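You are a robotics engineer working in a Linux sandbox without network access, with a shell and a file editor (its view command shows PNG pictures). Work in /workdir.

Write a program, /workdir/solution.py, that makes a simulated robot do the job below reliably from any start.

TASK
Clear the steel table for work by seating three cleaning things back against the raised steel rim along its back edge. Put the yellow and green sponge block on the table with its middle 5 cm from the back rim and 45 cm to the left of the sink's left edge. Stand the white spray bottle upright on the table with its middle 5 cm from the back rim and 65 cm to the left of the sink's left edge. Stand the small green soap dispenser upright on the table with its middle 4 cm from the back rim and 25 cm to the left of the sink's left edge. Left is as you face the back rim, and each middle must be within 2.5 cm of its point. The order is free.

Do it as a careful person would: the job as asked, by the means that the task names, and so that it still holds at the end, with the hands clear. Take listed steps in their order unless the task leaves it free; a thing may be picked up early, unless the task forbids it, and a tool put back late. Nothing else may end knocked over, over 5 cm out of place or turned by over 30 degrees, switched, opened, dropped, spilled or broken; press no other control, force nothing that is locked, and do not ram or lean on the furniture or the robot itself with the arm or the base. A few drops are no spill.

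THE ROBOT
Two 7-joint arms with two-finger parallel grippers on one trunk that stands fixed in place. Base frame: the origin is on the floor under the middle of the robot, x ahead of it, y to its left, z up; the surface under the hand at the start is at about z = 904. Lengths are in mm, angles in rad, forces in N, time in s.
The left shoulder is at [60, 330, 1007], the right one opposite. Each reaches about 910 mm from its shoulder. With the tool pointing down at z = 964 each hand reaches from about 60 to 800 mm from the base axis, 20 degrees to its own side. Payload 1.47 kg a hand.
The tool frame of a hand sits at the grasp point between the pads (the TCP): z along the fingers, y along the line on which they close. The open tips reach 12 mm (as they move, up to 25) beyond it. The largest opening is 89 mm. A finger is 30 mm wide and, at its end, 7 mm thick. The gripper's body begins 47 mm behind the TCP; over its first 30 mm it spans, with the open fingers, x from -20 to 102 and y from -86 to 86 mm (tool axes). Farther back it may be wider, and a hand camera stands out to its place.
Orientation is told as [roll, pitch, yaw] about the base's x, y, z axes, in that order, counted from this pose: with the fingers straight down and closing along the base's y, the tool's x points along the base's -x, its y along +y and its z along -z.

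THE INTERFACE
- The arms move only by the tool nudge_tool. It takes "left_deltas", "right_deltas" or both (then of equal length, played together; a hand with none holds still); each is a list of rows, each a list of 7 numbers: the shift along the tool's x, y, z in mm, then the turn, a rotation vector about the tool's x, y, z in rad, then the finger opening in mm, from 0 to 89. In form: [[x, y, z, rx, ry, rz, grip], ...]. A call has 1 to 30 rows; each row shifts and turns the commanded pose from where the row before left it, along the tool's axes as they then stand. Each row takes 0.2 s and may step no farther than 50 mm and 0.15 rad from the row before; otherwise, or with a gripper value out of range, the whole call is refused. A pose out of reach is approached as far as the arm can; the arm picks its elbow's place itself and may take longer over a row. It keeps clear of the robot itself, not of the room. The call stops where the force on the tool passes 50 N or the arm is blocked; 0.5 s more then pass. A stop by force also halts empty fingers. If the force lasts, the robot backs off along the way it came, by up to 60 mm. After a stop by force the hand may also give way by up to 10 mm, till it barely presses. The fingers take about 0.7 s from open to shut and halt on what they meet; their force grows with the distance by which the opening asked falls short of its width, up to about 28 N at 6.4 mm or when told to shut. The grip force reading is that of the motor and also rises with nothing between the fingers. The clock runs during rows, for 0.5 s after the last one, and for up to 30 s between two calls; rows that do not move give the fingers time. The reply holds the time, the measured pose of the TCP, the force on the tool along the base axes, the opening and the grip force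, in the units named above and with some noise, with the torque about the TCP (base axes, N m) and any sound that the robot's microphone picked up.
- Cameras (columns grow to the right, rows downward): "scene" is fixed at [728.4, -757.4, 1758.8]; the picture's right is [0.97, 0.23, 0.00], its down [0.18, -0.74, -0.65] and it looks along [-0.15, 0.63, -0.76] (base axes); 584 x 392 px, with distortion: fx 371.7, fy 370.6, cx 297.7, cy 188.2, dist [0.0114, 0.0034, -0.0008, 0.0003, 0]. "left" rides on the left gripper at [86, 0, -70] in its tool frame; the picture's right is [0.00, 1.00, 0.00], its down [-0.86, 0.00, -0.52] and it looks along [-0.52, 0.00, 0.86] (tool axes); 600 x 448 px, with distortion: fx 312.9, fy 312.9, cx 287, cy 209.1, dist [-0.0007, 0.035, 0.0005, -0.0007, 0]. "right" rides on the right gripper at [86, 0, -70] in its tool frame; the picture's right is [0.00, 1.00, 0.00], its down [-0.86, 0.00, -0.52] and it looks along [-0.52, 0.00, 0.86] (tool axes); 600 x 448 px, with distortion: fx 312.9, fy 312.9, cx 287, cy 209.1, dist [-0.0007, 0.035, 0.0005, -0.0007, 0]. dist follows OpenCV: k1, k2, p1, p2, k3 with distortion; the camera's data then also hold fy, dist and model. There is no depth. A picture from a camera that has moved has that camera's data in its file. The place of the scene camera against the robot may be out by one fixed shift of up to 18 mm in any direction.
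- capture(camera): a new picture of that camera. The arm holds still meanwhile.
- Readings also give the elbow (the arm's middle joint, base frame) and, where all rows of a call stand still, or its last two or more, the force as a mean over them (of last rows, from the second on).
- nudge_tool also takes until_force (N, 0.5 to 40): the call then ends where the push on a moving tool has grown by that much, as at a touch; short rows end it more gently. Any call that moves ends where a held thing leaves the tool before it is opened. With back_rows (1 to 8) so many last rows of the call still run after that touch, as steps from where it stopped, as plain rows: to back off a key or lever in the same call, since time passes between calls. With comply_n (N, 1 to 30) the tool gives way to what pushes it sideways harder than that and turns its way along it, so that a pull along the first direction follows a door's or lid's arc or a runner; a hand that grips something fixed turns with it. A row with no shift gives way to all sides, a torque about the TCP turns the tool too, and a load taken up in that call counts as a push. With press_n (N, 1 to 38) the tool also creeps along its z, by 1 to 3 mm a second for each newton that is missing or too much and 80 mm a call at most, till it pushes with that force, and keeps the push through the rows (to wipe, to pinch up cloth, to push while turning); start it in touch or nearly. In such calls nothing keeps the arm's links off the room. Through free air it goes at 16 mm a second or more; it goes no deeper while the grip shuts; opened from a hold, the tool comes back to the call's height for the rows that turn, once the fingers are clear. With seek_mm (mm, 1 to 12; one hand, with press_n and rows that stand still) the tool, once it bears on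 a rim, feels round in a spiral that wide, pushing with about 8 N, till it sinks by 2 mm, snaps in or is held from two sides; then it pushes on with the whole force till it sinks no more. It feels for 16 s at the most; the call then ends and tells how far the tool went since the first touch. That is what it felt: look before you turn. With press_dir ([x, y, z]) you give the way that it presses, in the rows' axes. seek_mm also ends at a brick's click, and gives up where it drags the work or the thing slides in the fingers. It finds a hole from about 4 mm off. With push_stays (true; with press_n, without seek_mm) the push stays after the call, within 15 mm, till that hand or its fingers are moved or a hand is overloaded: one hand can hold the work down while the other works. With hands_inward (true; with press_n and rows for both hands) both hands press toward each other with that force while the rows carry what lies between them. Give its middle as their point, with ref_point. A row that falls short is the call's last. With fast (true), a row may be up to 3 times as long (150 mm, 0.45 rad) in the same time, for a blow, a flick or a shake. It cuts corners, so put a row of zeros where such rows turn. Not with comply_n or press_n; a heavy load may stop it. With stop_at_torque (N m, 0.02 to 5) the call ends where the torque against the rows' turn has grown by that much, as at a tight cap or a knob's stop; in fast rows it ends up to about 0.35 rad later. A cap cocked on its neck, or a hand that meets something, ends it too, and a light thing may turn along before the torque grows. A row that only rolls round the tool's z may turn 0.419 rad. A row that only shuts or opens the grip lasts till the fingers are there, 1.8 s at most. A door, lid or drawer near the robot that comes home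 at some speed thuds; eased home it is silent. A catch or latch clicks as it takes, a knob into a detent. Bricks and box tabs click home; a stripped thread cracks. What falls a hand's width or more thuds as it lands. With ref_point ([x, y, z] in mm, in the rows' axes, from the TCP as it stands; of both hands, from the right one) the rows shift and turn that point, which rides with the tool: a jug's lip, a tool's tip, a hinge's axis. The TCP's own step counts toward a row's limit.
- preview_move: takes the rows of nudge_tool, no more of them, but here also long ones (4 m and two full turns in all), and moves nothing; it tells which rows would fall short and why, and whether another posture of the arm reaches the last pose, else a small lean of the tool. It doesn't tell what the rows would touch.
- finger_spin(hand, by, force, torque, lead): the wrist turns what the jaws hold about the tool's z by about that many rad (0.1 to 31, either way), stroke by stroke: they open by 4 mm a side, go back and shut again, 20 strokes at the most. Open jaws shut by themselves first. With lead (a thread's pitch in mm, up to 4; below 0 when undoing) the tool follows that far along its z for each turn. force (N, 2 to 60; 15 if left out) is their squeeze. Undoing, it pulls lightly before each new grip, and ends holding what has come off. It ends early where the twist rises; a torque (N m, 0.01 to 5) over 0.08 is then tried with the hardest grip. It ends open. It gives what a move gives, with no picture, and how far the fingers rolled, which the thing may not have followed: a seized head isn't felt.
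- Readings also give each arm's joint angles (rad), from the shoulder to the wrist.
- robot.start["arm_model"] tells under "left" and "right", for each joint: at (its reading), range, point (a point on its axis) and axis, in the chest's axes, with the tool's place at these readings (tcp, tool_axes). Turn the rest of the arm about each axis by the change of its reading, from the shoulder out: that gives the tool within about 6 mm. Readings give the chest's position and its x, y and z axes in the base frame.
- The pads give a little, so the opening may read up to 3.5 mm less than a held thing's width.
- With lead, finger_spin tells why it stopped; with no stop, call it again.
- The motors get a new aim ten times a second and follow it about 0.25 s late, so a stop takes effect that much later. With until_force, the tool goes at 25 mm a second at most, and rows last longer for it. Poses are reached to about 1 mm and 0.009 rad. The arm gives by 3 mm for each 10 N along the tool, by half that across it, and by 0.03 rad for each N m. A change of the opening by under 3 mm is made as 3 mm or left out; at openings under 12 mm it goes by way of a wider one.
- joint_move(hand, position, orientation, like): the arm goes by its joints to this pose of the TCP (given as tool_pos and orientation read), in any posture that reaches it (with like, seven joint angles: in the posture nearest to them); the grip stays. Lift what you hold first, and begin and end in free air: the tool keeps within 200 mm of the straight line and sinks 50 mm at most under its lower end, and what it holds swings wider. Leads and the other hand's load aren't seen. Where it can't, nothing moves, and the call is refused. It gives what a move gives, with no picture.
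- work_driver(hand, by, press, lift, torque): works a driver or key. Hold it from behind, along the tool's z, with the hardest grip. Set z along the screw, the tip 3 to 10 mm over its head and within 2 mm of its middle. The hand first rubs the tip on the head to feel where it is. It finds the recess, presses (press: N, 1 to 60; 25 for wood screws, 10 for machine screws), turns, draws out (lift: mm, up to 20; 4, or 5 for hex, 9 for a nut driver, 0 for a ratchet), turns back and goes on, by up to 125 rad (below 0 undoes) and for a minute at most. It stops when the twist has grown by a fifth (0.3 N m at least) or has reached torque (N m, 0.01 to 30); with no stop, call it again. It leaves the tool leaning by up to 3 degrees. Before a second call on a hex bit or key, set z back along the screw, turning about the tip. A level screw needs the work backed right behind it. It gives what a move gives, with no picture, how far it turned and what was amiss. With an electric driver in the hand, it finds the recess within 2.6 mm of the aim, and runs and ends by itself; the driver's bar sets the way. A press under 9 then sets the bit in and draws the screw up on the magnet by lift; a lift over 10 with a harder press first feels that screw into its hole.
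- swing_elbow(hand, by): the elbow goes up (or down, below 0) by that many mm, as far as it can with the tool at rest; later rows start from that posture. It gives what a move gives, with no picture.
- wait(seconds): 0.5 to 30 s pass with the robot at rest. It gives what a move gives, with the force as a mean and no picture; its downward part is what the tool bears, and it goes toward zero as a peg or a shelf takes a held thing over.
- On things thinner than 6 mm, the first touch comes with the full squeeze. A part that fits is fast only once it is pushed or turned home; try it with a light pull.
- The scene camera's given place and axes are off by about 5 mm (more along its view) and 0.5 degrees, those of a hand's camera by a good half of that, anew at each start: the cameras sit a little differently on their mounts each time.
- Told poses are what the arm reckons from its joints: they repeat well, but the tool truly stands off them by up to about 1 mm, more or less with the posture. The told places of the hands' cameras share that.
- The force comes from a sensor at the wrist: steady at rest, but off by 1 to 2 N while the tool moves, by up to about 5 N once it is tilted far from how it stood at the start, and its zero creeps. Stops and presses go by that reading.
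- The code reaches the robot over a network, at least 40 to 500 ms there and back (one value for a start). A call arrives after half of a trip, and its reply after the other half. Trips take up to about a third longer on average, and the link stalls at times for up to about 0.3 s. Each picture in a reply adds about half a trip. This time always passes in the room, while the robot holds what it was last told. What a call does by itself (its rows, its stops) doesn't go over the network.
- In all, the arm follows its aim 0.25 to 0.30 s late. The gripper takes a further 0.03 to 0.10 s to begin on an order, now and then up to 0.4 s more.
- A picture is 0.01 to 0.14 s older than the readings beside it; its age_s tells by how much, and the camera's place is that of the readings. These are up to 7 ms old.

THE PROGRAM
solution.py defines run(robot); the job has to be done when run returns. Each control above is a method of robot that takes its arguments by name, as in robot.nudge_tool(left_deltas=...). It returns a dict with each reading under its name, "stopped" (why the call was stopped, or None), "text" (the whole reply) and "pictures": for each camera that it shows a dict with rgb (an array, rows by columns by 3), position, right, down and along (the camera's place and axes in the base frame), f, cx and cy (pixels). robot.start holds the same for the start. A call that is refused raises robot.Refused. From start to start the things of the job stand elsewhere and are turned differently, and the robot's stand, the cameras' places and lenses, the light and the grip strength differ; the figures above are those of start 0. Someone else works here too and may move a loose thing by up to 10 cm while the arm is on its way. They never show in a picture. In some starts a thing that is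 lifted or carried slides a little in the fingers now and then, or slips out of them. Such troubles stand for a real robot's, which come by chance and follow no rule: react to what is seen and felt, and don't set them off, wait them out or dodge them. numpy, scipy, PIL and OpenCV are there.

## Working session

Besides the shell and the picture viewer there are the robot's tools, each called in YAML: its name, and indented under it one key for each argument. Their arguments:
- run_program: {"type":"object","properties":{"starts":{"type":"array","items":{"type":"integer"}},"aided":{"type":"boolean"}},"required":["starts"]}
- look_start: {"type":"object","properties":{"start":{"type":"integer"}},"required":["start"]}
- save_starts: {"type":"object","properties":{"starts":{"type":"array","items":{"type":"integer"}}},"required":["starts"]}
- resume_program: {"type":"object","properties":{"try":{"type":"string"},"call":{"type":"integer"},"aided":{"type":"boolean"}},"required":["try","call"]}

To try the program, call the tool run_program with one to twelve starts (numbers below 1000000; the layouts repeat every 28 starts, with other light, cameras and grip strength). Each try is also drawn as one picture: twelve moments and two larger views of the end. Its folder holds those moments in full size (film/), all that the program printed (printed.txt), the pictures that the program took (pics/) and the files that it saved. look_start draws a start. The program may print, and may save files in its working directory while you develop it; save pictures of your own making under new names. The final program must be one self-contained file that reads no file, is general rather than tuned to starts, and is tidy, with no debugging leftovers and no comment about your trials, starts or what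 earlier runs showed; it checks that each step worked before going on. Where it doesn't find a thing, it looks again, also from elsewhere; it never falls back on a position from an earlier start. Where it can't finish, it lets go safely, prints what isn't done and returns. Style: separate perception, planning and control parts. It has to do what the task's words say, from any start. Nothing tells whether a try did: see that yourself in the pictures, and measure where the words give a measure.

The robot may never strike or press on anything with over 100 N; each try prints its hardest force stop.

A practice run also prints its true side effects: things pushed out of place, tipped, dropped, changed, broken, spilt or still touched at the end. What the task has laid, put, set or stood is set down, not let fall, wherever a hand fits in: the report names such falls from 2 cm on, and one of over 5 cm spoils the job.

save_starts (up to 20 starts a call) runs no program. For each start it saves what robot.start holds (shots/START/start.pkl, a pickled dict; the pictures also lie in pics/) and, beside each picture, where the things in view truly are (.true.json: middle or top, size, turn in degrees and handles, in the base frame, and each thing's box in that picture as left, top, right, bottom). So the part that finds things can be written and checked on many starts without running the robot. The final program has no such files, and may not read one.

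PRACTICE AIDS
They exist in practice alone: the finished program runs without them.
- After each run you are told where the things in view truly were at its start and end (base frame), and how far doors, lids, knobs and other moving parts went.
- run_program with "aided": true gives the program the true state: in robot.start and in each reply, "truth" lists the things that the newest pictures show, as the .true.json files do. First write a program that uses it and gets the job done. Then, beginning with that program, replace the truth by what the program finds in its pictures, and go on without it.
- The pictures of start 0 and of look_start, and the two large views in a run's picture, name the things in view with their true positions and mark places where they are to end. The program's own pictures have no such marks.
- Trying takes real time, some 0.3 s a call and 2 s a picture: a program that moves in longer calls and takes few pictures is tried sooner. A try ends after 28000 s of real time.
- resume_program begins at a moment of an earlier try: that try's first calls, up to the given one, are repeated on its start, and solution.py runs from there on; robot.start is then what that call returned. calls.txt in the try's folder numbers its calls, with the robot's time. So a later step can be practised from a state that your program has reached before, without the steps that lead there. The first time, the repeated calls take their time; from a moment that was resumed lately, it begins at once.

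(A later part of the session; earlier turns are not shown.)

```bash
cd /workdir && cat dev/build.sh && dev/build.sh && wc -l solution.py && sed -n 1,420p solution.py
```

```text
#!/bin/sh
cd /workdir; cat src/00_head.py src/10_shapes.py src/20_perception.py src/30_plan.py src/40_control.py src/50_job.py $1 > solution.py; python3 -m pyflakes solution.py 2>/dev/null; python3 -c "import ast;ast.parse(open('solution.py').read())"; wc -l solution.py
1578 solution.py
1578 solution.py
"""Seat a sponge, a spray bottle and a soap dispenser along the back rim of a steel table.

Parts: shapes (what things, room and robot look like), perception (pictures to poses),
planning (poses to checked tool paths), control (paths to robot calls) and the job itself.
Lengths are in mm and angles in rad, in the base frame unless said otherwise.
"""
from collections import namedtuple
from copy import copy
from functools import cache
from itertools import islice, product

import cv2
import numpy as np
from scipy.spatial.transform import Rotation

TABLE_Z = 904.0
DEG = np.pi / 180
UP = np.array([0.0, 0.0, 1.0])
HANDS = ("left", "right")


# ======================================================================================
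# Shapes
# ======================================================================================

class Frame:
    """A rigid pose: origin p and axes R (as columns)."""

    def __init__(self, p=(0, 0, 0), R=np.eye(3)):
        self.p, self.R = np.array(p, float), np.array(R, float)

    def __mul__(self, other):
        return Frame(self.p + self.R @ other.p, self.R @ other.R)

    def inverse(self):
        return Frame(-self.R.T @ self.p, self.R.T)

    def outward(self, points):
        return np.asarray(points, float) @ self.R.T + self.p

    def inward(self, points):
        return (np.asarray(points, float) - self.p) @ self.R

    def shifted(self, by):
        return Frame(self.p + by, self.R)

    def angle_to(self, other):
        return np.arccos(np.clip((np.sum(self.R * other.R) - 1) / 2, -1, 1))

    @property
    def yaw(self):
        return np.arctan2(self.R[1, 0], self.R[0, 0])


def turn(axis, angle):
    """The rotation about coordinate axis 0, 1 or 2."""
    R = np.eye(3)
    i, j = (axis + 1) % 3, (axis + 2) % 3
    R[i, i] = R[j, j] = np.cos(angle)
    R[j, i], R[i, j] = np.sin(angle), -np.sin(angle)
    return R


def wrap(angle):
    return (angle + np.pi) % (2 * np.pi) - np.pi


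def on_table(x, y, yaw=0.0):
    return Frame((x, y, TABLE_Z), turn(2, yaw))


class Solid:
    """A union of upright prisms: rows of (x, y, half x, half y, corner radius, bottom, top)."""

    def __init__(self, prisms):
        x, y, a, b, self.radius, bottom, top = np.array(prisms, float).T
        self.middle = np.column_stack([x, y, (bottom + top) / 2])
        self.half = np.column_stack([a - self.radius, b - self.radius, (top - bottom) / 2])
        self.low = np.array([min(x - a), min(y - b), min(bottom)])
        self.high = np.array([max(x + a), max(y + b), max(top)])

    def distance(self, points):
        """Signed distance of points, given in the solid's own frame."""
        d = np.abs(points[:, None] - self.middle) - self.half
        side = (np.hypot(np.maximum(d[..., 0], 0), np.maximum(d[..., 1], 0))
                + np.minimum(np.maximum(d[..., 0], d[..., 1]), 0) - self.radius)
        outside = np.hypot(np.maximum(side, 0), np.maximum(d[..., 2], 0))
        return (outside + np.minimum(np.maximum(side, d[..., 2]), 0)).min(axis=1)

    def touches(self, points, radii):
        near = np.all((points > self.low - radii[:, None]) & (points < self.high + radii[:, None]), axis=1)
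        return near.any() and bool((self.distance(points[near]) < radii[near]).any())


def block(x0, x1, y0, y1, bottom, top):
    return (x0 + x1) / 2, (y0 + y1) / 2, (x1 - x0) / 2, (y1 - y0) / 2, 0, bottom, top


def post(x, y, radius, bottom, top):
    return x, y, radius, radius, radius, bottom, top


def ring(z, x, a, b, radius, per_corner=5):
    """Points round a level rounded rectangle."""
    angles = np.concatenate([np.linspace(k, k + 1, per_corner) for k in range(4)]) * np.pi / 2
    signs = np.repeat([(1, 1), (-1, 1), (-1, -1), (1, -1)], per_corner, axis=0)
    xy = signs * (a - radius, b - radius) + radius * np.column_stack([np.cos(angles), np.sin(angles)])
    return np.column_stack([xy[:, 0] + x, xy[:, 1], np.full(len(xy), float(z))])


PLAIN, GREEN, YELLOW, ORANGE, PARTLY_GREEN, PARTLY_ORANGE = range(1, 7)


class Shape:
    """A thing in its own frame: origin under its middle, x along its width, z up.

    It is built of parts (colour, sections); a section is (z, x, half x, half y, corner radius).
    """

    def __init__(self, body, head=()):
        self.slabs, prisms, head_prisms = [], [], []
        for index, (colour, sections) in enumerate([*body, *head]):
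            for lower, upper in zip(sections, sections[1:]):
                self.slabs.append((colour, ring(*lower), ring(*upper)))
                lower, upper = np.array(lower, float), np.array(upper, float)
                count = 1 + int(np.abs(upper - lower)[1:4].max() / 4)
                for k in range(count):
                    z, x, a, b, radius = lower + (upper - lower) * (k + 0.5) / count
                    half = (upper[0] - lower[0]) / count / 2
                    (prisms if index < len(body) else head_prisms).append((x, 0, a, b, radius, z - half, z + half))
        self.colours = [colour for colour, _, _ in self.slabs]
        self.corners = np.array([np.vstack(rings) for _, *rings in self.slabs])
        self.solid, self.head = Solid(prisms + head_prisms), Solid(head_prisms) if head else None
        self.hull = np.unique(self.corners.reshape(-1, 3).round(1), axis=0)
        self.middle = np.array([(self.solid.low[0] + self.solid.high[0]) / 2, 0, self.solid.high[2] / 2])


SPRAY, SOAP, SPONGE = "spray bottle", "soap dispenser", "sponge"
SHAPES = {
    SPRAY: Shape([
        (PLAIN, [(0, 0, 50, 26, 26), (7, 0, 52, 27.5, 27.5)]),
        (PARTLY_ORANGE, [(7, 0, 52, 27.5, 27.5), (45, 0, 52, 27.5, 27.5), (97, 0, 52, 27.5, 27.5)]),
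        (PLAIN, [(97, 0, 52, 27.5, 27.5), (110, 0, 50, 26.5, 26.5), (147, 0, 32, 18, 18), (170, 0, 17, 14.5, 14.5),
                 (178, 0, 13.5, 13.5, 13.5), (207.5, 0, 13.5, 13.5, 13.5)]),
        (ORANGE, [(207.5, 0, 16, 16, 16), (227, 0, 16, 16, 16)]),
        (ORANGE, [(227, 0, 11.5, 11.5, 11.5), (239, 0, 11.5, 11.5, 11.5)]),
    ], [
        (PLAIN, [(228, -33, 5, 12, 3), (239, -23, 14, 12, 3)]),
        (PLAIN, [(239, -12.5, 24.5, 12, 3), (250, 6, 40, 12, 3), (263, 9, 37, 12, 3), (268, 16, 30, 10, 3)]),
        (ORANGE, [(252, 52.5, 6.5, 7.5, 2), (266, 52.5, 6.5, 7.5, 2)]),
        (ORANGE, [(200, 42, 2, 6, 1), (223, 43.5, 3.5, 6.5, 1), (246, 37.5, 4, 6.5, 1)]),
    ]),
    SOAP: Shape([
        (GREEN, [(0, 0, 37, 22.5, 22.5), (4, 0, 39, 24, 24), (19, 0, 39, 24, 24)]),
        (PARTLY_GREEN, [(19, 0, 39, 24, 24), (71, 0, 39, 24, 24)]),
        (GREEN, [(71, 0, 39, 24, 24), (79, 0, 38, 23, 23), (86.5, 0, 31.5, 20, 20), (107, 0, 12.5, 12.5, 12.5),
                 (119, 0, 12.5, 12.5, 12.5)]),
        (PLAIN, [(119, 0, 15.5, 15.5, 15.5), (133, 0, 15.5, 15.5, 15.5)]),
        (PLAIN, [(133, 0, 4, 4, 4), (157, 0, 4, 4, 4)]),
    ], [
        (PLAIN, [(157, 1, 12, 10.5, 4.5), (165.5, 1, 12, 10.5, 4.5)]),
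        (PLAIN, [(157, 16, 6, 9.3, 2), (164.5, 16, 6, 9.3, 2)]),
        (PLAIN, [(157, 29, 9.5, 7, 5), (164.5, 29, 9.5, 7, 5)]),
        (PLAIN, [(151, 33, 3, 3, 3), (157, 33, 3, 3, 3)]),
    ]),
    SPONGE: Shape([
        (YELLOW, [(0, 0, 47, 32, 7), (24, 0, 47, 32, 7)]),
        (GREEN, [(24, 0, 47, 32, 7), (32, 0, 47, 32, 7)]),
    ]),
}
# Where each thing shows its colour: (colour, [(distance ahead of its axis, height)]).
MARKS = {SPRAY: (ORANGE, [(52, 260), (42, 222), (0, 218), (0, 55)]), SOAP: (GREEN, [(0, 85), (0, 45)]),
         SPONGE: (GREEN, [(0, 32)])}

# The bench frame lies on the table where the line of the sink's left edge meets the back rim;
# its x points into the rim and its y to the left.
GOALS = {SPRAY: (-50.0, 650.0), SOAP: (-40.0, 250.0), SPONGE: (-50.0, 450.0)}
TABLE_DEPTH, TABLE_LENGTH, RIM_HEIGHT = 680.0, 1290.0, 100.0
SINK_MIDDLE, SINK_HALF, SINK_CORNER = (-385.0, -192.5), 200.0, 70.0        # its outline as it looks from above
TABLE_TOP = Solid([block(-TABLE_DEPTH, 40, -1000, TABLE_LENGTH, -300, 0)])
BACK_RIM = Solid([block(0, 300, -1000, TABLE_LENGTH, 0, RIM_HEIGHT), block(20, 300, -1000, TABLE_LENGTH, 0, 1500)])
FITTINGS = Solid([
    block(-1500, 40, TABLE_LENGTH, TABLE_LENGTH + 300, -300, 1500),     # side wall
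    block(-320, -60, -290, -155, 0, 380),                               # tap and overflow tube
    post(-385, -440, 60, 0, 280),                                       # dish soap
    block(-775, -555, 990, 1080, -60, 18),                              # can opener: plate
    block(-768, -675, 1008, 1058, -150, 115),                           # can opener: head
    block(-925, -725, 1013, 1053, 85, 152),                             # can opener: crank
    block(-250, 0, 1105, TABLE_LENGTH, 0, 110),                         # cup and box in the corner
])
STAND = Solid([post(-105, 0, 30, 700, 1550), post(-105, 0, 90, 1550, 1800)])


def finger_reach(opening):
    """How far the finger tips stand out beyond the TCP."""
    return np.sqrt(54.7 ** 2 - (35 - (89 - opening) / 2) ** 2) - 30


@cache
def finger_spheres(opening):
    """Spheres (x, y, z, radius) in the tool frame that fill the two fingers."""
    tip, half = finger_reach(opening), opening / 2
    one = [(x, half + 3.5, tip - 3.5, 3.5) for x in (-11.5, 0, 11.5)]
    one += [(x, half + 7, tip - back, 7) for x in (-8, 8) for back in (16, 26, 36)]
    one += [(0, half + 13, tip - 52, 13), (0, 0.72 * half + 41, tip - 78, 14)]
    return np.array(one + [(x, -y, z, r) for x, y, z, r in one])


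# Edges (from, to, outward) of an open finger that its hand's camera sees against the room.
FINGER_EDGES = [((15, 52, 9), (15, 52, -4), (0, 1, 0)), ((15, 46, 10.8), (15, 50, 10.8), (0, 0, 1)),
                ((11, 44.6, 11), (-10, 44.6, 11), (0, -1, 0)), ((-15, 44.7, 6), (-15, 44.7, -20), (0, -1, 0))]

PALM_SPHERES = np.array(
    [(x, y, -66, 20) for x in (-17, 17) for y in (-32, 0, 32)]
    + [(0, y, z, 40) for y in (-16, 16) for z in (-95, -128)]
    + [(-38, 0, -100, 30), (90, 0, -83, 22), (62, 0, -104, 18), (0, 0, -170, 48)], float)

# Spheres (link, x, y, z, radius) of the arm when it points straight up, counted from its shoulder.
ARM_SPHERES = np.array(
    [(0, 0, 0, z, 70) for z in (-220, -150, -80)]
    + [(2, 0, y, 0, 62) for y in (-55, 0, 55)] + [(2, 0, y, 90, 55) for y in (-40, 40)] + [(2, 0, 0, 160, 55)]
    + [(3, 15, 0, 225, 55)] + [(3, 52, y, 293, 55) for y in (-60, 0, 60)]
    + [(4, 10, y, 355, 50) for y in (-45, 45)] + [(4, -25, 0, z, 50) for z in (410, 465)]
    + [(5, -25, y, 520, 42) for y in (-25, 25)] + [(5, -25, y, z, 42) for y in (-48, 48) for z in (578, 635)]
    + [(6, -25, 0, 635, 48), (6, -63, 0, 640, 48), (6, -101, 0, 632, 44), (6, -101, 0, 675, 44)], float)


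# ======================================================================================
# Perception
# ======================================================================================

OUTLINE_WEIGHT = 3.0                                # of a pixel of outline against one of colour
LEAST_FIT = {SPRAY: 0.6, SOAP: 0.68, SPONGE: 0.78}


def ramp(value, start, end):
    """0 at `start`, 1 at `end` and level beyond them."""
    return np.clip((value - start) / (end - start), 0, 1)


def camera_frame(picture):
    return Frame(picture["position"], np.column_stack([picture[k] for k in ("right", "down", "along")]))


class View:
    """An undistorted picture, its camera and what each pixel says about colours and edges."""

    def __init__(self, picture, shift=(0, 0, 0), shrink=1):
        self.camera = camera_frame(picture) * Frame(shift)
        focal, centre = np.array([picture["f"], picture["fy"]]), np.array([picture["cx"], picture["cy"]])
        lens = np.array([[focal[0], 0, centre[0]], [0, focal[1], centre[1]], [0, 0, 1]])
        rgb = cv2.undistort(np.asarray(picture["rgb"], np.float32), lens, np.array(picture["dist"], float))
        rgb = cv2.resize(rgb, None, fx=1 / shrink, fy=1 / shrink, interpolation=cv2.INTER_AREA)
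        rgb = cv2.GaussianBlur(rgb, (0, 0), 0.7 / shrink)
        self.focal, self.centre = focal / shrink, (centre + 0.5) / shrink - 0.5
        self.size = np.array(rgb.shape[1::-1])
        grey = rgb.mean(axis=2)
        lit = rgb[(grey >= min(80, np.median(grey))) & (rgb.max(axis=2) <= max(245, np.median(rgb.max(axis=2))))] + 1
        logs = np.log(rgb / np.median(lit / lit.mean(axis=1, keepdims=True), axis=0) + 12)
        a, b = logs[..., 1] - logs[..., 0], logs[..., 1] - logs[..., 2]
        hue, strength = np.degrees(np.arctan2(b, a)) % 360, np.hypot(a, b)

        def tint(low, high, least):
            in_range = ramp(hue, low - 5, low + 5) * ramp(hue, high + 5, high - 5)
            return in_range * ramp(strength, 0.7 * least, 1.3 * least)

        green, yellow, orange = tint(18, 72, 0.22), tint(72, 108, 0.3), tint(110, 158, 0.33)
        self.masks, self.red = {GREEN: green, YELLOW: yellow, ORANGE: orange}, tint(166, 205, 0.5)
        self.dark = ramp(grey / np.median(lit), 0.5, 0.36) * ramp(strength, 0.3, 0.17)
        self.shade = np.log(grey + 20)
        # The fingers are dark and may hide anything, so a dark pixel speaks against no colour.
        seen = 1 - self.dark
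        self.evidence = np.zeros((7, *grey.shape), np.float32)
        for colour, mask in self.masks.items():
            self.evidence[colour] = mask - (1 - mask) * seen
        self.evidence[PLAIN] = -(green + yellow + orange + self.red)
        self.evidence[PARTLY_GREEN], self.evidence[PARTLY_ORANGE] = 0.7 * green, 0.5 * (orange + yellow)
        self.open = cv2.erode(seen, np.ones((5, 5)))
        slope = np.array(np.gradient(cv2.GaussianBlur(self.shade, (0, 0), 0.7)))
        self.normals = slope / np.hypot(np.hypot(*slope), 0.015) * self.open

    def project(self, points):
        """Pixels of points; those behind the camera land far outside the picture."""
        local = self.camera.inward(points)
        return local[..., :2] / np.maximum(local[..., 2:], 10) * self.focal + self.centre

    def at_height(self, pixel, height):
        """The point that a pixel shows at a height over the table, or None if it looks past that level."""
        ray = self.camera.R @ np.append((np.asarray(pixel) - self.centre) / self.focal, 1)
        length = (TABLE_Z + height - self.camera.p[2]) / ray[2]
        return self.camera.p + length * ray if 0 < length < 2000 else None

    def sample(self, image, points):
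        """An image's values at a grid of points; NaN outside the picture."""
        pixels = np.clip(self.project(points), -10, 2000).astype(np.float32)
        return cv2.remap(image.astype(np.float32), pixels, None, cv2.INTER_LINEAR, borderValue=np.nan)

    def draw(self, shape, pose):
        """The colours of a thing as this camera would see it, and the part of the picture that they fill."""
        corners = pose.outward(shape.corners)
        pixels = np.clip(self.project(corners), -2000, 2000)
        low = np.maximum(pixels.min(axis=(0, 1)) - 3, 0).astype(int)
        high = np.minimum(pixels.max(axis=(0, 1)) + 4, self.size).astype(int)
        if np.any(high - low < 4):
            return np.zeros((4, 4), np.uint8), np.s_[:4, :4]
        drawn = np.zeros((high - low)[::-1], np.uint8)
        spokes = pixels - pixels.mean(axis=1, keepdims=True)
        pixels -= 0.5 * spokes / (np.linalg.norm(spokes, axis=2, keepdims=True) + 0.1)     # filling adds half a pixel
        outlines = ((pixels - low) * 16).round().astype(np.int32)
        for index in np.argsort(-np.linalg.norm(corners.mean(axis=1) - self.camera.p, axis=1)):
            cv2.fillConvexPoly(drawn, cv2.convexHull(outlines[index]), shape.colours[index], shift=4)
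        return drawn, np.s_[low[1]:high[1], low[0]:high[0]]

    def compare(self, shape, pose):
        """Holds a thing against the picture: (score, pixels of its colours and outline found, and in sight)."""
        drawn, window = self.draw(shape, pose)
        votes = np.take_along_axis(self.evidence[(slice(None), *window)], drawn[None], axis=0)[0]
        coloured = votes[(drawn >= GREEN) & (drawn <= ORANGE)]
        body = np.minimum(drawn, 1)
        down, right = (cv2.Sobel(body, cv2.CV_32F, k, 1 - k, scale=OUTLINE_WEIGHT / 8) for k in (0, 1))
        outline = np.sum(np.sqrt(down * down + right * right) * self.open[window])
        edges = np.abs(down * self.normals[0][window] + right * self.normals[1][window]).sum()
        return np.array([votes.sum() + edges - 0.3 * outline, coloured[coloured > 0].sum() + edges,
                         np.abs(coloured).sum() + outline])

    def without(self, shape, pose):
        """A copy in which the pixels of a known thing speak neither for nor against another one."""
        drawn, window = self.draw(shape, pose)
        keep, other = np.ones(self.open.shape, np.float32), copy(self)
        keep[window] = cv2.dilate(drawn, np.ones((5, 5))) == 0
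        other.evidence, other.normals, other.open = self.evidence * keep, self.normals * keep, self.open * keep
        other.masks = {colour: mask * keep for colour, mask in self.masks.items()}
        return other


def blobs(mask, least):
    """(centre, pixels) of each patch of a soft mask that has at least so many pixels."""
    count, labels, stats, centres = cv2.connectedComponentsWithStats((mask > 0.5).astype(np.uint8))
    return [(centres[k], np.argwhere(labels == k)[:, ::-1]) for k in range(1, count) if stats[k, 4] >= least]


def climb(score, steps, halvings):
    """The offsets near zero at which `score` is highest, found with steps that halve."""
    best, steps = np.zeros(len(steps)), np.diag(np.array(steps, float))
    top = score(best)
    for _ in range(halvings):
        for _ in range(8):
            before = top
            for step in steps:
                for candidate in (best + step, best - step):
                    value = score(candidate)
                    if value > top:
                        best, top = candidate, value
                        break
            if top == before:
                break
        steps /= 2
    return best


def find_camera_shift(views, mount):
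    """How far a hand camera sits off its told `mount`, along its own axes, from the outline of the open fingers."""
    def beside_edges(distance):
        return mount.inward([(point + distance * np.array(outward)) * (1, finger, 1)
                             for start, end, outward in FINGER_EDGES
                             for point in np.linspace(start, end, 8) for finger in (1, -1)])

    def scores(shifts):
        steps = [view.sample(view.shade, view.camera.outward(outer - shifts[:, None]))
                 - view.sample(view.shade, view.camera.outward(inner - shifts[:, None])) for view in views]
        return np.nan_to_num(steps).mean(axis=(0, 2)) - 2e-4 * np.sum(shifts ** 2, axis=1)

    inner, outer = beside_edges(-0.7), beside_edges(0.7)
    shifts = np.array(list(product(np.arange(-8.0, 8.1), repeat=3)))
    start = shifts[scores(shifts).argmax()]
    shift = start + climb(lambda d: scores((start + d)[None])[0], (0.5, 0.5, 0.5), 3)
    return shift if scores(shift[None])[0] > 0.3 else np.zeros(3)


def find_sink(views):
    """The bench frame at which the sink's outline best parts bright steel from the darker basin."""
    cell = 2.5
    xs, ys = np.arange(0, 1200, cell), np.arange(-1250, 450, cell)
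    grid = np.stack(np.broadcast_arrays(xs[:, None], ys, TABLE_Z), axis=-1)
    slopes, counts = np.zeros((2, *grid.shape[:2]), np.float32), np.zeros(grid.shape[:2])
    for view in views:
        slope = np.array(np.gradient(cv2.GaussianBlur(view.sample(view.shade, grid), (0, 0), 1.0)))
        length = np.hypot(*slope)
        slopes += np.nan_to_num(slope / (length + 0.05))
        counts += np.isfinite(length)
    slopes /= np.sqrt(np.maximum(counts, 1))
    straight, quarter = SINK_HALF - SINK_CORNER, np.linspace(0, np.pi / 2, 12)
    normals = np.vstack([np.tile((1, 0), (30, 1)), np.column_stack([np.cos(quarter), np.sin(quarter)])])
    points = np.column_stack([np.full(42, straight), np.r_[np.linspace(-straight, straight, 30), [straight] * 12]])
    sides = [turn(2, k * np.pi / 2)[:2, :2].T for k in range(4)]
    points = np.vstack([(points + SINK_CORNER * normals) @ side for side in sides]) + SINK_MIDDLE
    normals = np.vstack([normals @ side for side in sides])

    def scores(origins, yaw):
        R = turn(2, yaw)[:2, :2].T
        cells = ((origins[:, None] + points @ R - (xs[0], ys[0]))[..., ::-1] / cell).astype(np.float32)
        return sum(cv2.remap(slope, cells, None, cv2.INTER_LINEAR) @ part
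                   for slope, part in zip(slopes, (normals @ R).T))

    origins = np.array(list(product(np.arange(650, 1100, 5.0), np.arange(-850, 200, 5.0))))
    rough = [(scores(origins, yaw), yaw) for yaw in np.arange(-12, 13, 2) * DEG]
    values, yaw = max(rough, key=lambda row: row[0].max())
    start = np.append(origins[values.argmax()], yaw)
    x, y, yaw = start + climb(lambda d: scores((start + d)[None, :2], (start + d)[2])[0], (3, 3, 0.5 * DEG), 3)
    return on_table(x, y, yaw) if values.max() > 25 else None


def find_bench(views):
    """The bench frame from the sink's outline and the bright line at the foot of the rim, or None."""
    sink = find_sink(views)
    if sink is None:
        return None
    across, feet = np.arange(-45.0, 46.0), []
    for view, shift in product(views, (-150, 0, 150)):
        along = sink.inward(view.camera.p)[1] + shift + np.arange(-70.0, 71.0, 5.0)
```

```bash
cd /workdir && ls src dev && ls runs | tail -20
```

```text
dev:
aid1.py
aid2.py
askew.py
base.py
build.sh
c1.py
c2.py
c3.py
d2.py
d3.py
data.py
diag.py
e1.py
e2.py
e3.py
e4.py
ev.py
fake_move.py
geo.py
kin.py
lg.sh
load.py
m1.py
m2.py
m3.py
m4.py
m5.py
m6.py
m7.py
mom.py
mom2.py
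mv.py
o1.py
o2.py
o3.py
ov.py
prof.py
rec.py
refine.py
resume.py
rimplan.py
s122.py
s122b.py
sh.py
show.py
showh.py
solution_28of28.py
src_before_tidy
sv.py
tb.py
tf.py
tf2.py
tg.py
th.py
th2.py
tn.py
tp1.py
tp2.py
tplan.py
tw.py

src:
00_head.py
10_shapes.py
20_perception.py
30_plan.py
40_control.py
50_job.py
032_start137
033_start138
033_start139
033_start140
033_start141
033_start142
033_start143
033_start144
033_start145
034_start122
035_start122
036_start122
037_start122
038_start10
038_start24
038_start4
039_start10
039_start21
039_start24
039_start4
```

```bash
cd /workdir && sed -n 420,860p solution.py
```

```text
        along = sink.inward(view.camera.p)[1] + shift + np.arange(-70.0, 71.0, 5.0)
        strip = view.sample(view.shade, sink.outward(np.stack(np.broadcast_arrays(across, along[:, None], 0), axis=-1)))
        if np.isfinite(strip).all() and -100 < along.mean() < TABLE_LENGTH - 250:
            profile = np.median(strip, axis=0)
            ridge = (2 * profile[6:-6] - profile[:-12] - profile[12:])[9:-9]
            if ridge.max() > 0.06:
                feet.append((across[15 + ridge.argmax()] + 1, along.mean()))
    if len(feet) < 2:
        return None
    x, y = np.transpose(feet)
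    good = np.abs(x - np.median(x)) < 16
    feet = sink.outward(np.column_stack([x, y, np.zeros(len(x))])[good])
    yaw = -np.polyfit(feet[:, 1], feet[:, 0], 1)[0] if np.ptp(feet[:, 1]) > 400 else sink.yaw
    axes = on_table(0, 0, yaw if abs(yaw) > 1.2 * DEG else 0.0)     # less than that is the cameras' own error
    edge = sink.outward((SINK_MIDDLE[0], 0, 0))
    return axes * Frame((axes.inward(feet)[:, 0].mean(), axes.inward(edge)[1], 0))


def on_work_top(bench, point):
    x, y, _ = bench.inward(point)
    return -TABLE_DEPTH < x < 0 and -150 < y < TABLE_LENGTH - 190


def find_litter(views, bench):
    """Small red or black things on the table, as rows (x, y, radius, height)."""
    found = []
    for view in views:
        for mask, height in ((view.red, 8), (view.dark, 30)):
            for centre, pixels in blobs(mask, 60):
                place = view.at_height(centre, height / 2)
                if place is None or not on_work_top(bench, place) or bench.inward(place)[1] < 40:
                    continue
                scale = view.camera.inward(place)[2] / view.focal[0]
                radius = scale * cv2.minEnclosingCircle(pixels.astype(np.float32))[1]
                filled = len(pixels) * scale ** 2 / (np.pi * radius ** 2)
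                if 15 < radius < 60 and filled > (0.3 if mask is view.red else 0.6):
                    found.append((filled, *place[:2], radius + 3, height))
    litter = []
    for _, *item in sorted(found, reverse=True):
        if all(np.hypot(item[0] - x, item[1] - y) > radius for x, y, radius, _ in litter):
            litter.append(tuple(item))
    return litter


# `fit` is the share of a thing's colours and outline that the views show where they should; `extent` is how
# many pixels of these are in sight.
Sighting = namedtuple("Sighting", "pose score fit extent")


def weigh(name, views, pose):
    """How well a pose explains the views; one in which the thing is hidden counts only a little against it."""
    rows = np.array([view.compare(SHAPES[name], pose) for view in views])
    score, found, extent = np.where(rows[:, 0] < 0, 0.3, 1.0) @ rows
    return Sighting(pose, score, found / max(extent, 1), extent)


def is_sure(name, sighting):
    return sighting.extent > 700 and sighting.fit > LEAST_FIT[name]


def fit_standing(name, views, pose, step=8.0):
    """The best sighting of a thing that stands on the table near a pose."""
    def at(change):
        return on_table(*(pose.p[:2] + turn(2, bearing)[:2, :2] @ change[:2]), pose.yaw + change[2])

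    bearing = np.arctan2(*(pose.p - views[0].camera.p)[1::-1])
    return weigh(name, views, at(climb(lambda d: weigh(name, views, at(d)).score, (step, step, 1.5 * step * DEG), 4)))


def search(name, views, bench):
    """Sightings of a standing thing anywhere on the table, best first, grown from patches of its colours."""
    colour, marks = MARKS[name]
    guesses = {}
    for view in views:
        for (centre, _), (ahead, height) in product(blobs(view.masks[colour], 8), marks):
            point = view.at_height(centre, height)
            for yaw in range(0, 360, 30) if point is not None else ():
                pose = on_table(*point[:2], yaw * DEG) * Frame((-ahead, 0, 0))
                if on_work_top(bench, pose.p):
                    guesses[(*(pose.p[:2] / 10).round(), yaw)] = pose
    ranked, tried = sorted((weigh(name, views, pose) for pose in guesses.values()), key=lambda s: -s.score), []
    for guess in ranked:
        if len(tried) < 6 and all(np.linalg.norm(guess.pose.p - pose.p) > 40 or guess.pose.angle_to(pose) > 1.2
                                  for pose in tried):
            tried.append(guess.pose)
    return sorted((fit_standing(name, views, pose) for pose in tried), key=lambda s: -s.score)


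def apart_from(views, things, name):
    """The views without the other things."""
    for other, pose in things.items():
        if other != name:
            views = [view.without(SHAPES[other], pose) for view in views]
    return views


def find_things(views, bench):
    """The poses of the things that the views show for sure. The sponge goes first: its green would mislead."""
    things = {}
    for name in (SPONGE, SOAP, SPRAY):
        sightings = [s for s in search(name, apart_from(views, things, name), bench) if is_sure(name, s)]
        if sightings:
            things[name] = sightings[0].pose
    return things


def track(name, views, things, bench):
    """Where the views show a thing now, at or near its known pose; None if they don't show it for sure."""
    views, known = apart_from(views, things, name), things[name]
    sighting = fit_standing(name, views, known, 5.0)
    if is_sure(name, sighting) and np.linalg.norm(sighting.pose.p - known.p) < 10:
        return sighting.pose
    near = [s for s in [sighting, *search(name, views, bench)]
            if is_sure(name, s) and np.linalg.norm(s.pose.p - known.p) < 130]
    return max(near, key=lambda s: s.score).pose if near else None


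def has_moved(name, view, things, pose):
    """Whether a view shows a thing at a new pose, well in sight, and speaks against its known one."""
    middle = view.project(pose.outward(SHAPES[name].middle))
    if np.linalg.norm(pose.p - things[name].p) < 20 or np.any(middle < 0) or np.any(middle > view.size):
        return False
    views = apart_from([view], things, name)
    return weigh(name, views, things[name]).score < 0.4 * weigh(name, views, pose).score


def slipped(load, slip):
    """The pose in the tool of a thing that was at `load`, after a slip (along x, along z, swing, lean, twist)."""
    x, z, swing, lean, twist = slip
    return Frame(R=turn(2, lean) @ turn(1, swing)) * Frame((x, 0, z)) * load * Frame(R=turn(2, twist))


def find_slip(name, view, tool, load, last):
    """How a held thing has slipped from `load`, searched for near the `last` slip; None if it is not in the hand."""
    def score(slip):
        doubt = np.sum(np.log1p(((slip - last) / (3, 3, DEG, DEG, 2 * DEG)) ** 2)) + max(slip[:2] @ up, 0) ** 2
        return view.compare(SHAPES[name], tool * slipped(load, slip))[0] - 8 * doubt

    def refine(start, halvings):
        return start + climb(lambda change: score(start + change), (4, 4, 3 * DEG, 3 * DEG, 6 * DEG), halvings)

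    up = tool.R[2, [0, 2]]
    falls = [np.array([*(-drop * up), swing * DEG, lean * DEG, 0])
             for drop, swing, lean in product((0, 11, 22), (-9, 0, 9), (-9, 0, 9)) if drop or not lean]
    slip = refine(max((refine(start, 1) for start in [last, *falls]), key=score), 3)
    return slip if np.hypot(*slip[:2]) < 45 and is_sure(name, weigh(name, [view], tool * slipped(load, slip))) else None


class Hold:
    """How a carried thing lies in the fingers."""

    def __init__(self, name, load):
        self.name, self.load, self.slip, self.sag = name, load, np.zeros(5), 0.0

    def begin(self, view, tool):
        """Takes in a view of the thing freshly gripped on the table; drops are counted from there."""
        self.slip, self.sag = np.zeros(5), 0.0
        self.update(view, tool)
        self.sag = self.drop(tool)

    def update(self, view, tool):
        """Takes in a view; tells whether it shows the thing in the hand."""
        slip = find_slip(self.name, view, tool, self.load, self.slip)
        if slip is not None:
            self.slip = slip
        return slip is not None

    def pose(self, tool):
        return tool * slipped(self.load, self.slip)

    def drop(self, tool):
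        """How far the thing has slid down."""
        middle = SHAPES[self.name].middle
        return ((tool * self.load).outward(middle) - self.pose(tool).outward(middle))[2] - self.sag


class Eyes:
    """The hand cameras, each calibrated against its own fingers."""

    def __init__(self, robot, tools):
        self.robot, self.shifts = robot, dict.fromkeys(HANDS, (0, 0, 0))
        self.mounts = {hand: tools[hand].inverse() * camera_frame(robot.start["pictures"][hand]) for hand in HANDS}

    def view(self, hand, shrink=1):
        return View(self.robot.capture(camera=hand)["pictures"][hand], self.shifts[hand], shrink)

    def calibrate(self, hand):
        views = [View(self.robot.start["pictures"][hand]), self.view(hand)]
        self.shifts[hand] = find_camera_shift(views, self.mounts[hand])


# ======================================================================================
# Planning
# ======================================================================================

CAMERA_ON_TOP = np.diag([1.0, -1.0, -1.0])
OPEN = 89.0
HOVER_Z = TABLE_Z + 340          # the hand passes over everything on the table at this height
STAND_OFF = 85.0                 # straight run of the hand up to a thing and away from it
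LIFT = {SPRAY: 28.0, SOAP: 26.0, SPONGE: 18.0}     # things are carried low, so that one that slips has not far to go
NECK_AHEAD = 11.0                # a bottle's neck is held this far beyond the TCP
RIM_GAP = 10.0                   # least distance from the rim at which a thing is set down


def tool_frame(way):
    """A waypoint is (x, y, z, heading, lean, tilt); tilt 0 points down, and the camera is on top."""
    return Frame(way[:3], turn(2, way[3]) @ turn(0, way[4]) @ turn(1, -way[5]) @ CAMERA_ON_TOP)


def waypoint(tool, near=0.0):
    """The waypoint of a tool pose, with its heading within half a turn of `near`."""
    M = tool.R @ CAMERA_ON_TOP
    heading = np.arctan2(-M[0, 1], M[1, 1])
    lean, tilt = np.arcsin(np.clip(M[2, 1], -1, 1)), np.arctan2(M[2, 0], M[2, 2])
    return np.array([*tool.p, near + wrap(heading - near), lean, tilt])


def moved(way, by):
    return np.concatenate([way[:3] + by, way[3:]])


def backed_off(way, distance):
    return moved(way, -distance * tool_frame(way).R[:, 2])


def between(start, end, step, angle_step):
    """Evenly spaced waypoints after `start`, up to `end`."""
    change = end - start
    count = max(1, np.linalg.norm(change[:3]) / step, np.abs(change[3:]).sum() / angle_step)
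    count = int(np.ceil(count))
    return [start + change * k / count for k in range(1, count + 1)]


def hand_spheres(tool, opening):
    """Centres and radii of the spheres that fill a hand."""
    hand = np.vstack([PALM_SPHERES, finger_spheres(opening)])
    return tool.outward(hand[:, :3]), hand[:, 3]


class Arm:
    """Kinematics of one arm, and the postures that its controller takes along a tool path."""

    LIMIT_MARGIN = np.array([0.2, 0.15, 0.2, 0.1, 0.2, 0.15, 0.3])
    HOME_POSTURE = [0.0, -0.8, 0.0, 1.7, 0.0, 1.4, 0.0]
    LOOKOUTS = {     # (x, y, heading, tilt), the angles in degrees
        "left": [(330, 260, -70, 55), (330, 360, 55, 55), (520, 380, -25, 35), (300, 420, 10, 15)],
        "right": [(330, -260, 70, 55), (400, -420, -20, 42), (520, -200, 25, 35), (300, -200, 20, 15)],
    }

    def __init__(self, hand, start):
        model, chest = start["arm_model"][hand], Frame(start["chest position"], np.transpose(start["chest axes"]))
        self.hand, self.limits = hand, np.array(model["range"])
        self._set_axes(chest.outward(model["point"]), np.array(model["axis"]) @ chest.R.T)
        self.tool = chest * Frame(model["tcp"], np.transpose(model["tool_axes"]))
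        self.tool, _, _, points, axes = self.forward(-np.array(model["at"]))
        self._set_axes(points, axes)
        self.shoulder = self.points[1]
        wrist = self.tool.inward(self.points[5])
        self.wrist_back, self.wrist_aside = -wrist[2], np.hypot(*wrist[:2])
        self.span = sum(np.linalg.norm(self.points[i] - self.points[3]) for i in (1, 5))
        self.home = np.array([400.0, 0.9 * self.shoulder[1], TABLE_Z + 510, 0, 0, 48 * DEG])
        self.lookouts = [np.array([x, y, TABLE_Z + 500, heading * DEG, 0, tilt * DEG])
                         for x, y, heading, tilt in self.LOOKOUTS[hand]]

    def _set_axes(self, points, axes):
        self.points, self.axes = points, axes / np.linalg.norm(axes, axis=1)[:, None]
        self.cross = np.array([np.cross(np.eye(3), axis) for axis in self.axes])
        self.cross2 = self.cross @ self.cross

    def forward(self, q):
        """The tool pose, each link's rotation and shift, and each joint's point and axis."""
        turns = np.eye(3) + np.sin(q)[:, None, None] * self.cross + (1 - np.cos(q))[:, None, None] * self.cross2
        R, t, points = np.empty((8, 3, 3)), np.zeros((8, 3)), np.empty((7, 3))
        R[0] = np.eye(3)
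        for i in range(7):
            points[i] = R[i] @ self.points[i] + t[i]
            R[i + 1] = R[i] @ turns[i]
            t[i + 1] = points[i] - R[i + 1] @ self.points[i]
        return Frame(t[7], R[7]) * self.tool, R, t, points, np.einsum("nij,nj->ni", R[:7], self.axes)

    def step_to(self, q, target):
        """The posture after the least joint motion to a nearby tool pose; None if there is none."""
        for _ in range(8):
            tool, _, _, points, axes = self.forward(q)
            E = target.R @ tool.R.T
            error = np.concatenate([(target.p - tool.p) / 1000, (E - E.T)[[2, 0, 1], [1, 2, 0]] / 2])
            if np.abs(error[:3]).max() < 5e-4 and np.abs(error[3:]).max() < 2e-3:
                return q
            lever = (tool.p - points) / 1000
            sweep = axes[:, [1, 2, 0]] * lever[:, [2, 0, 1]] - axes[:, [2, 0, 1]] * lever[:, [1, 2, 0]]
            J = np.hstack([sweep, axes]).T
            q = q + J.T @ np.linalg.solve(J @ J.T + 1e-4 * np.eye(6), error)
        return None

    def follow(self, q, tools):
        """The postures along tool poses; None where the arm stretches, jerks or nears a joint limit."""
        low = np.minimum(self.limits[:, 0] + self.LIMIT_MARGIN, q - 0.02)
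        high = np.maximum(self.limits[:, 1] - self.LIMIT_MARGIN, q + 0.02)
        postures = []
        for tool in tools:
            after = self.step_to(q, tool)
            if after is None or np.any(after < low) or np.any(after > high) or np.abs(after - q).max() > 0.6:
                return None
            q = after
            postures.append(q)
        return postures

    def home_posture(self):
        q = np.array(self.HOME_POSTURE)
        for way in between(waypoint(self.forward(q)[0]), self.home, 25, 0.1):
            q = self.step_to(q, tool_frame(way))
        return q

    def bearing(self, point):
        return np.arctan2(*(point - self.shoulder)[1::-1])

    def spheres(self, q, opening):
        """Centres and radii of the spheres that fill the arm (first) and its hand."""
        tool, R, t, _, _ = self.forward(q)
        link = ARM_SPHERES[:, 0].astype(int)
        arm = np.einsum("nij,nj->ni", R[link], ARM_SPHERES[:, 1:4] + self.shoulder) + t[link]
        centres, radii = hand_spheres(tool, opening)
        return np.vstack([arm, centres]), np.concatenate([ARM_SPHERES[:, 4], radii])

    def strain(self, positions, directions):
        """A cost of tool poses that grows as the arm stretches, folds or reaches backward."""
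        to_shoulder = self.shoulder - (positions - self.wrist_back * directions)
        along = np.sum(to_shoulder * directions, axis=-1)
        across = np.sqrt(np.maximum(np.sum(to_shoulder ** 2, axis=-1) - along ** 2, 0))
        wrist = np.hypot(along, across - self.wrist_aside)
        outward = (positions - self.shoulder)[..., :2]
        forward = np.sum(outward * directions[..., :2], axis=-1) / np.linalg.norm(outward, axis=-1)
        cost = (np.maximum(wrist - 560, 0) / 50) ** 2 + (np.maximum(340 - wrist, 0) / 70) ** 2
        cost = cost + 5 * np.maximum(0.3 - forward, 0) ** 2
        return np.where((wrist > self.span - 7) | (wrist < 170), np.inf, cost)


class World:
    """What stands where: the bench frame, the job's things, litter and the arms' postures."""

    def __init__(self, arms):
        self.arms, self.bench, self.things, self.litter, self.postures = arms, None, {}, [], {}
        self.berth = 12.0        # how far the arm keeps off the job's things

    def with_thing(self, name, pose):
        """A copy in which a thing stands at another pose, or nowhere (None)."""
        other = copy(self)
        other.things = {key: value for key, value in {**self.things, name: pose}.items() if value is not None}
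        return other

    def tight(self):
        """A copy in which the arm may come close to the job's things."""
        other = copy(self)
        other.berth = 4.0
        return other

    def miss(self, name):
        """How far a thing's middle is from its goal; infinite if it does not stand as it should."""
        pose = self.things.get(name)
        if pose is None or pose.R[2, 2] < 0.95:
            return np.inf
        return np.linalg.norm(self.bench.inward(pose.outward(SHAPES[name].middle))[:2] - GOALS[name])

    def obstacles(self, skip=None):
        """Triples (solid, pose, margin)."""
        found = [(STAND, Frame(), 20)]
        if self.bench is not None:
            found += [(TABLE_TOP, self.bench, 1), (BACK_RIM, self.bench, 4), (FITTINGS, self.bench, 15)]
        found += [(SHAPES[name].solid, pose, self.berth) for name, pose in self.things.items() if name != skip]
        return found + [(Solid([post(0, 0, r, 0, h)]), on_table(x, y), 4) for x, y, r, h in self.litter]

    def hits(self, points, radii, skip=None):
        return any(solid.touches(pose.inward(points), radii + margin) for solid, pose, margin in self.obstacles(skip))

    def has_room_to_open(self, way, name):
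        """Whether a hand that has set a thing down can open wide and back off."""
        return not any(self.tight().hits(*hand_spheres(tool_frame(backed_off(way, back)), OPEN), name)
                       for back in (0, STAND_OFF))

    def arm_is_clear(self, arm, postures, opening, skip=None):
        """Whether an arm keeps off the room, itself and the other arm; only its hand may near `skip`."""
        spheres = [arm.spheres(q, opening) for q in postures]
        centres, radii = np.array([c for c, _ in spheres]), spheres[0][1]
        if self.hits(centres.reshape(-1, 3), np.tile(radii, len(postures)), skip):
            return False
        links = len(ARM_SPHERES)
        if skip in self.things:
            points = self.things[skip].inward(centres[:, :links].reshape(-1, 3))
            if SHAPES[skip].solid.touches(points, np.tile(radii[:links], len(postures)) + 10):
                return False
        upper, lower = np.flatnonzero(ARM_SPHERES[:, 0] <= 2), np.arange(links - 6, len(radii))
        gaps = np.linalg.norm(centres[:, upper, None] - centres[:, None, lower], axis=-1)
        if (gaps < radii[upper, None] + radii[lower] + 10).any():
            return False
        other = next(hand for hand in HANDS if hand != arm.hand)
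        other_centres, other_radii = self.arms[other].spheres(self.postures[other], OPEN)
        large, other_large = radii > 12, other_radii > 12
        gaps = np.linalg.norm(centres[:, large, None] - other_centres[other_large], axis=-1)
        return not (gaps < radii[large, None] + other_radii[other_large] + 35).any()

    def load_is_clear(self, arm, postures, name, poses):
        """Whether a carried thing keeps off everything but the table's top."""
        hull = SHAPES[name].hull[::2]
        points = np.array([pose.outward(hull) for pose in poses])
        for solid, pose, margin in self.obstacles(name):
            flat = pose.inward(points.reshape(-1, 3))
            if solid is not TABLE_TOP and solid.touches(flat, np.full(len(flat), 1.5 * margin)):
                return False
        upper = np.flatnonzero(ARM_SPHERES[:, 0] <= 5)
        for q, cloud in zip(postures, points):
            centres, radii = arm.spheres(q, OPEN)
            if (np.linalg.norm(cloud[:, None] - centres[upper], axis=-1) < radii[upper] + 10).any():
                return False
        return True

    def trace(self, arm, q, ways, opening, skip=None, load=None):
        """The posture at the end of a path, or None if it is not safe. `load` is the pose of `skip` in the tool."""
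        world = self if load is None else self.with_thing(skip, None)
        for start, end in zip(ways, ways[1:]):
            tools = [tool_frame(way) for way in between(start, end, 22, 0.1)]
            postures = arm.follow(q, tools)
            if postures is None:
                return None
            if not world.arm_is_clear(arm, postures, opening, skip):
                return None
            if load is not None and not world.load_is_clear(arm, postures, skip, [tool * load for tool in tools]):
                return None
            q = postures[-1]
        return q

    def route(self, arm, q, start, end, opening):
        """A safe way for the empty hand: (waypoints from start to end, last posture), or None."""
        def overhead(way):
            inward = (arm.shoulder - way[:3]) * (1, 1, 0)
            inward /= np.linalg.norm(inward)
            if way[2] > HOVER_Z:
                return [[]]
            return [[moved(way, pull * inward + rise * UP)] for rise, pull in (
                (HOVER_Z - way[2], 0), (HOVER_Z - way[2], 70), (100, 0), (100, 90), (HOVER_Z - way[2], 160),
                (HOVER_Z - way[2] + 60, -60))] + [[]]
```

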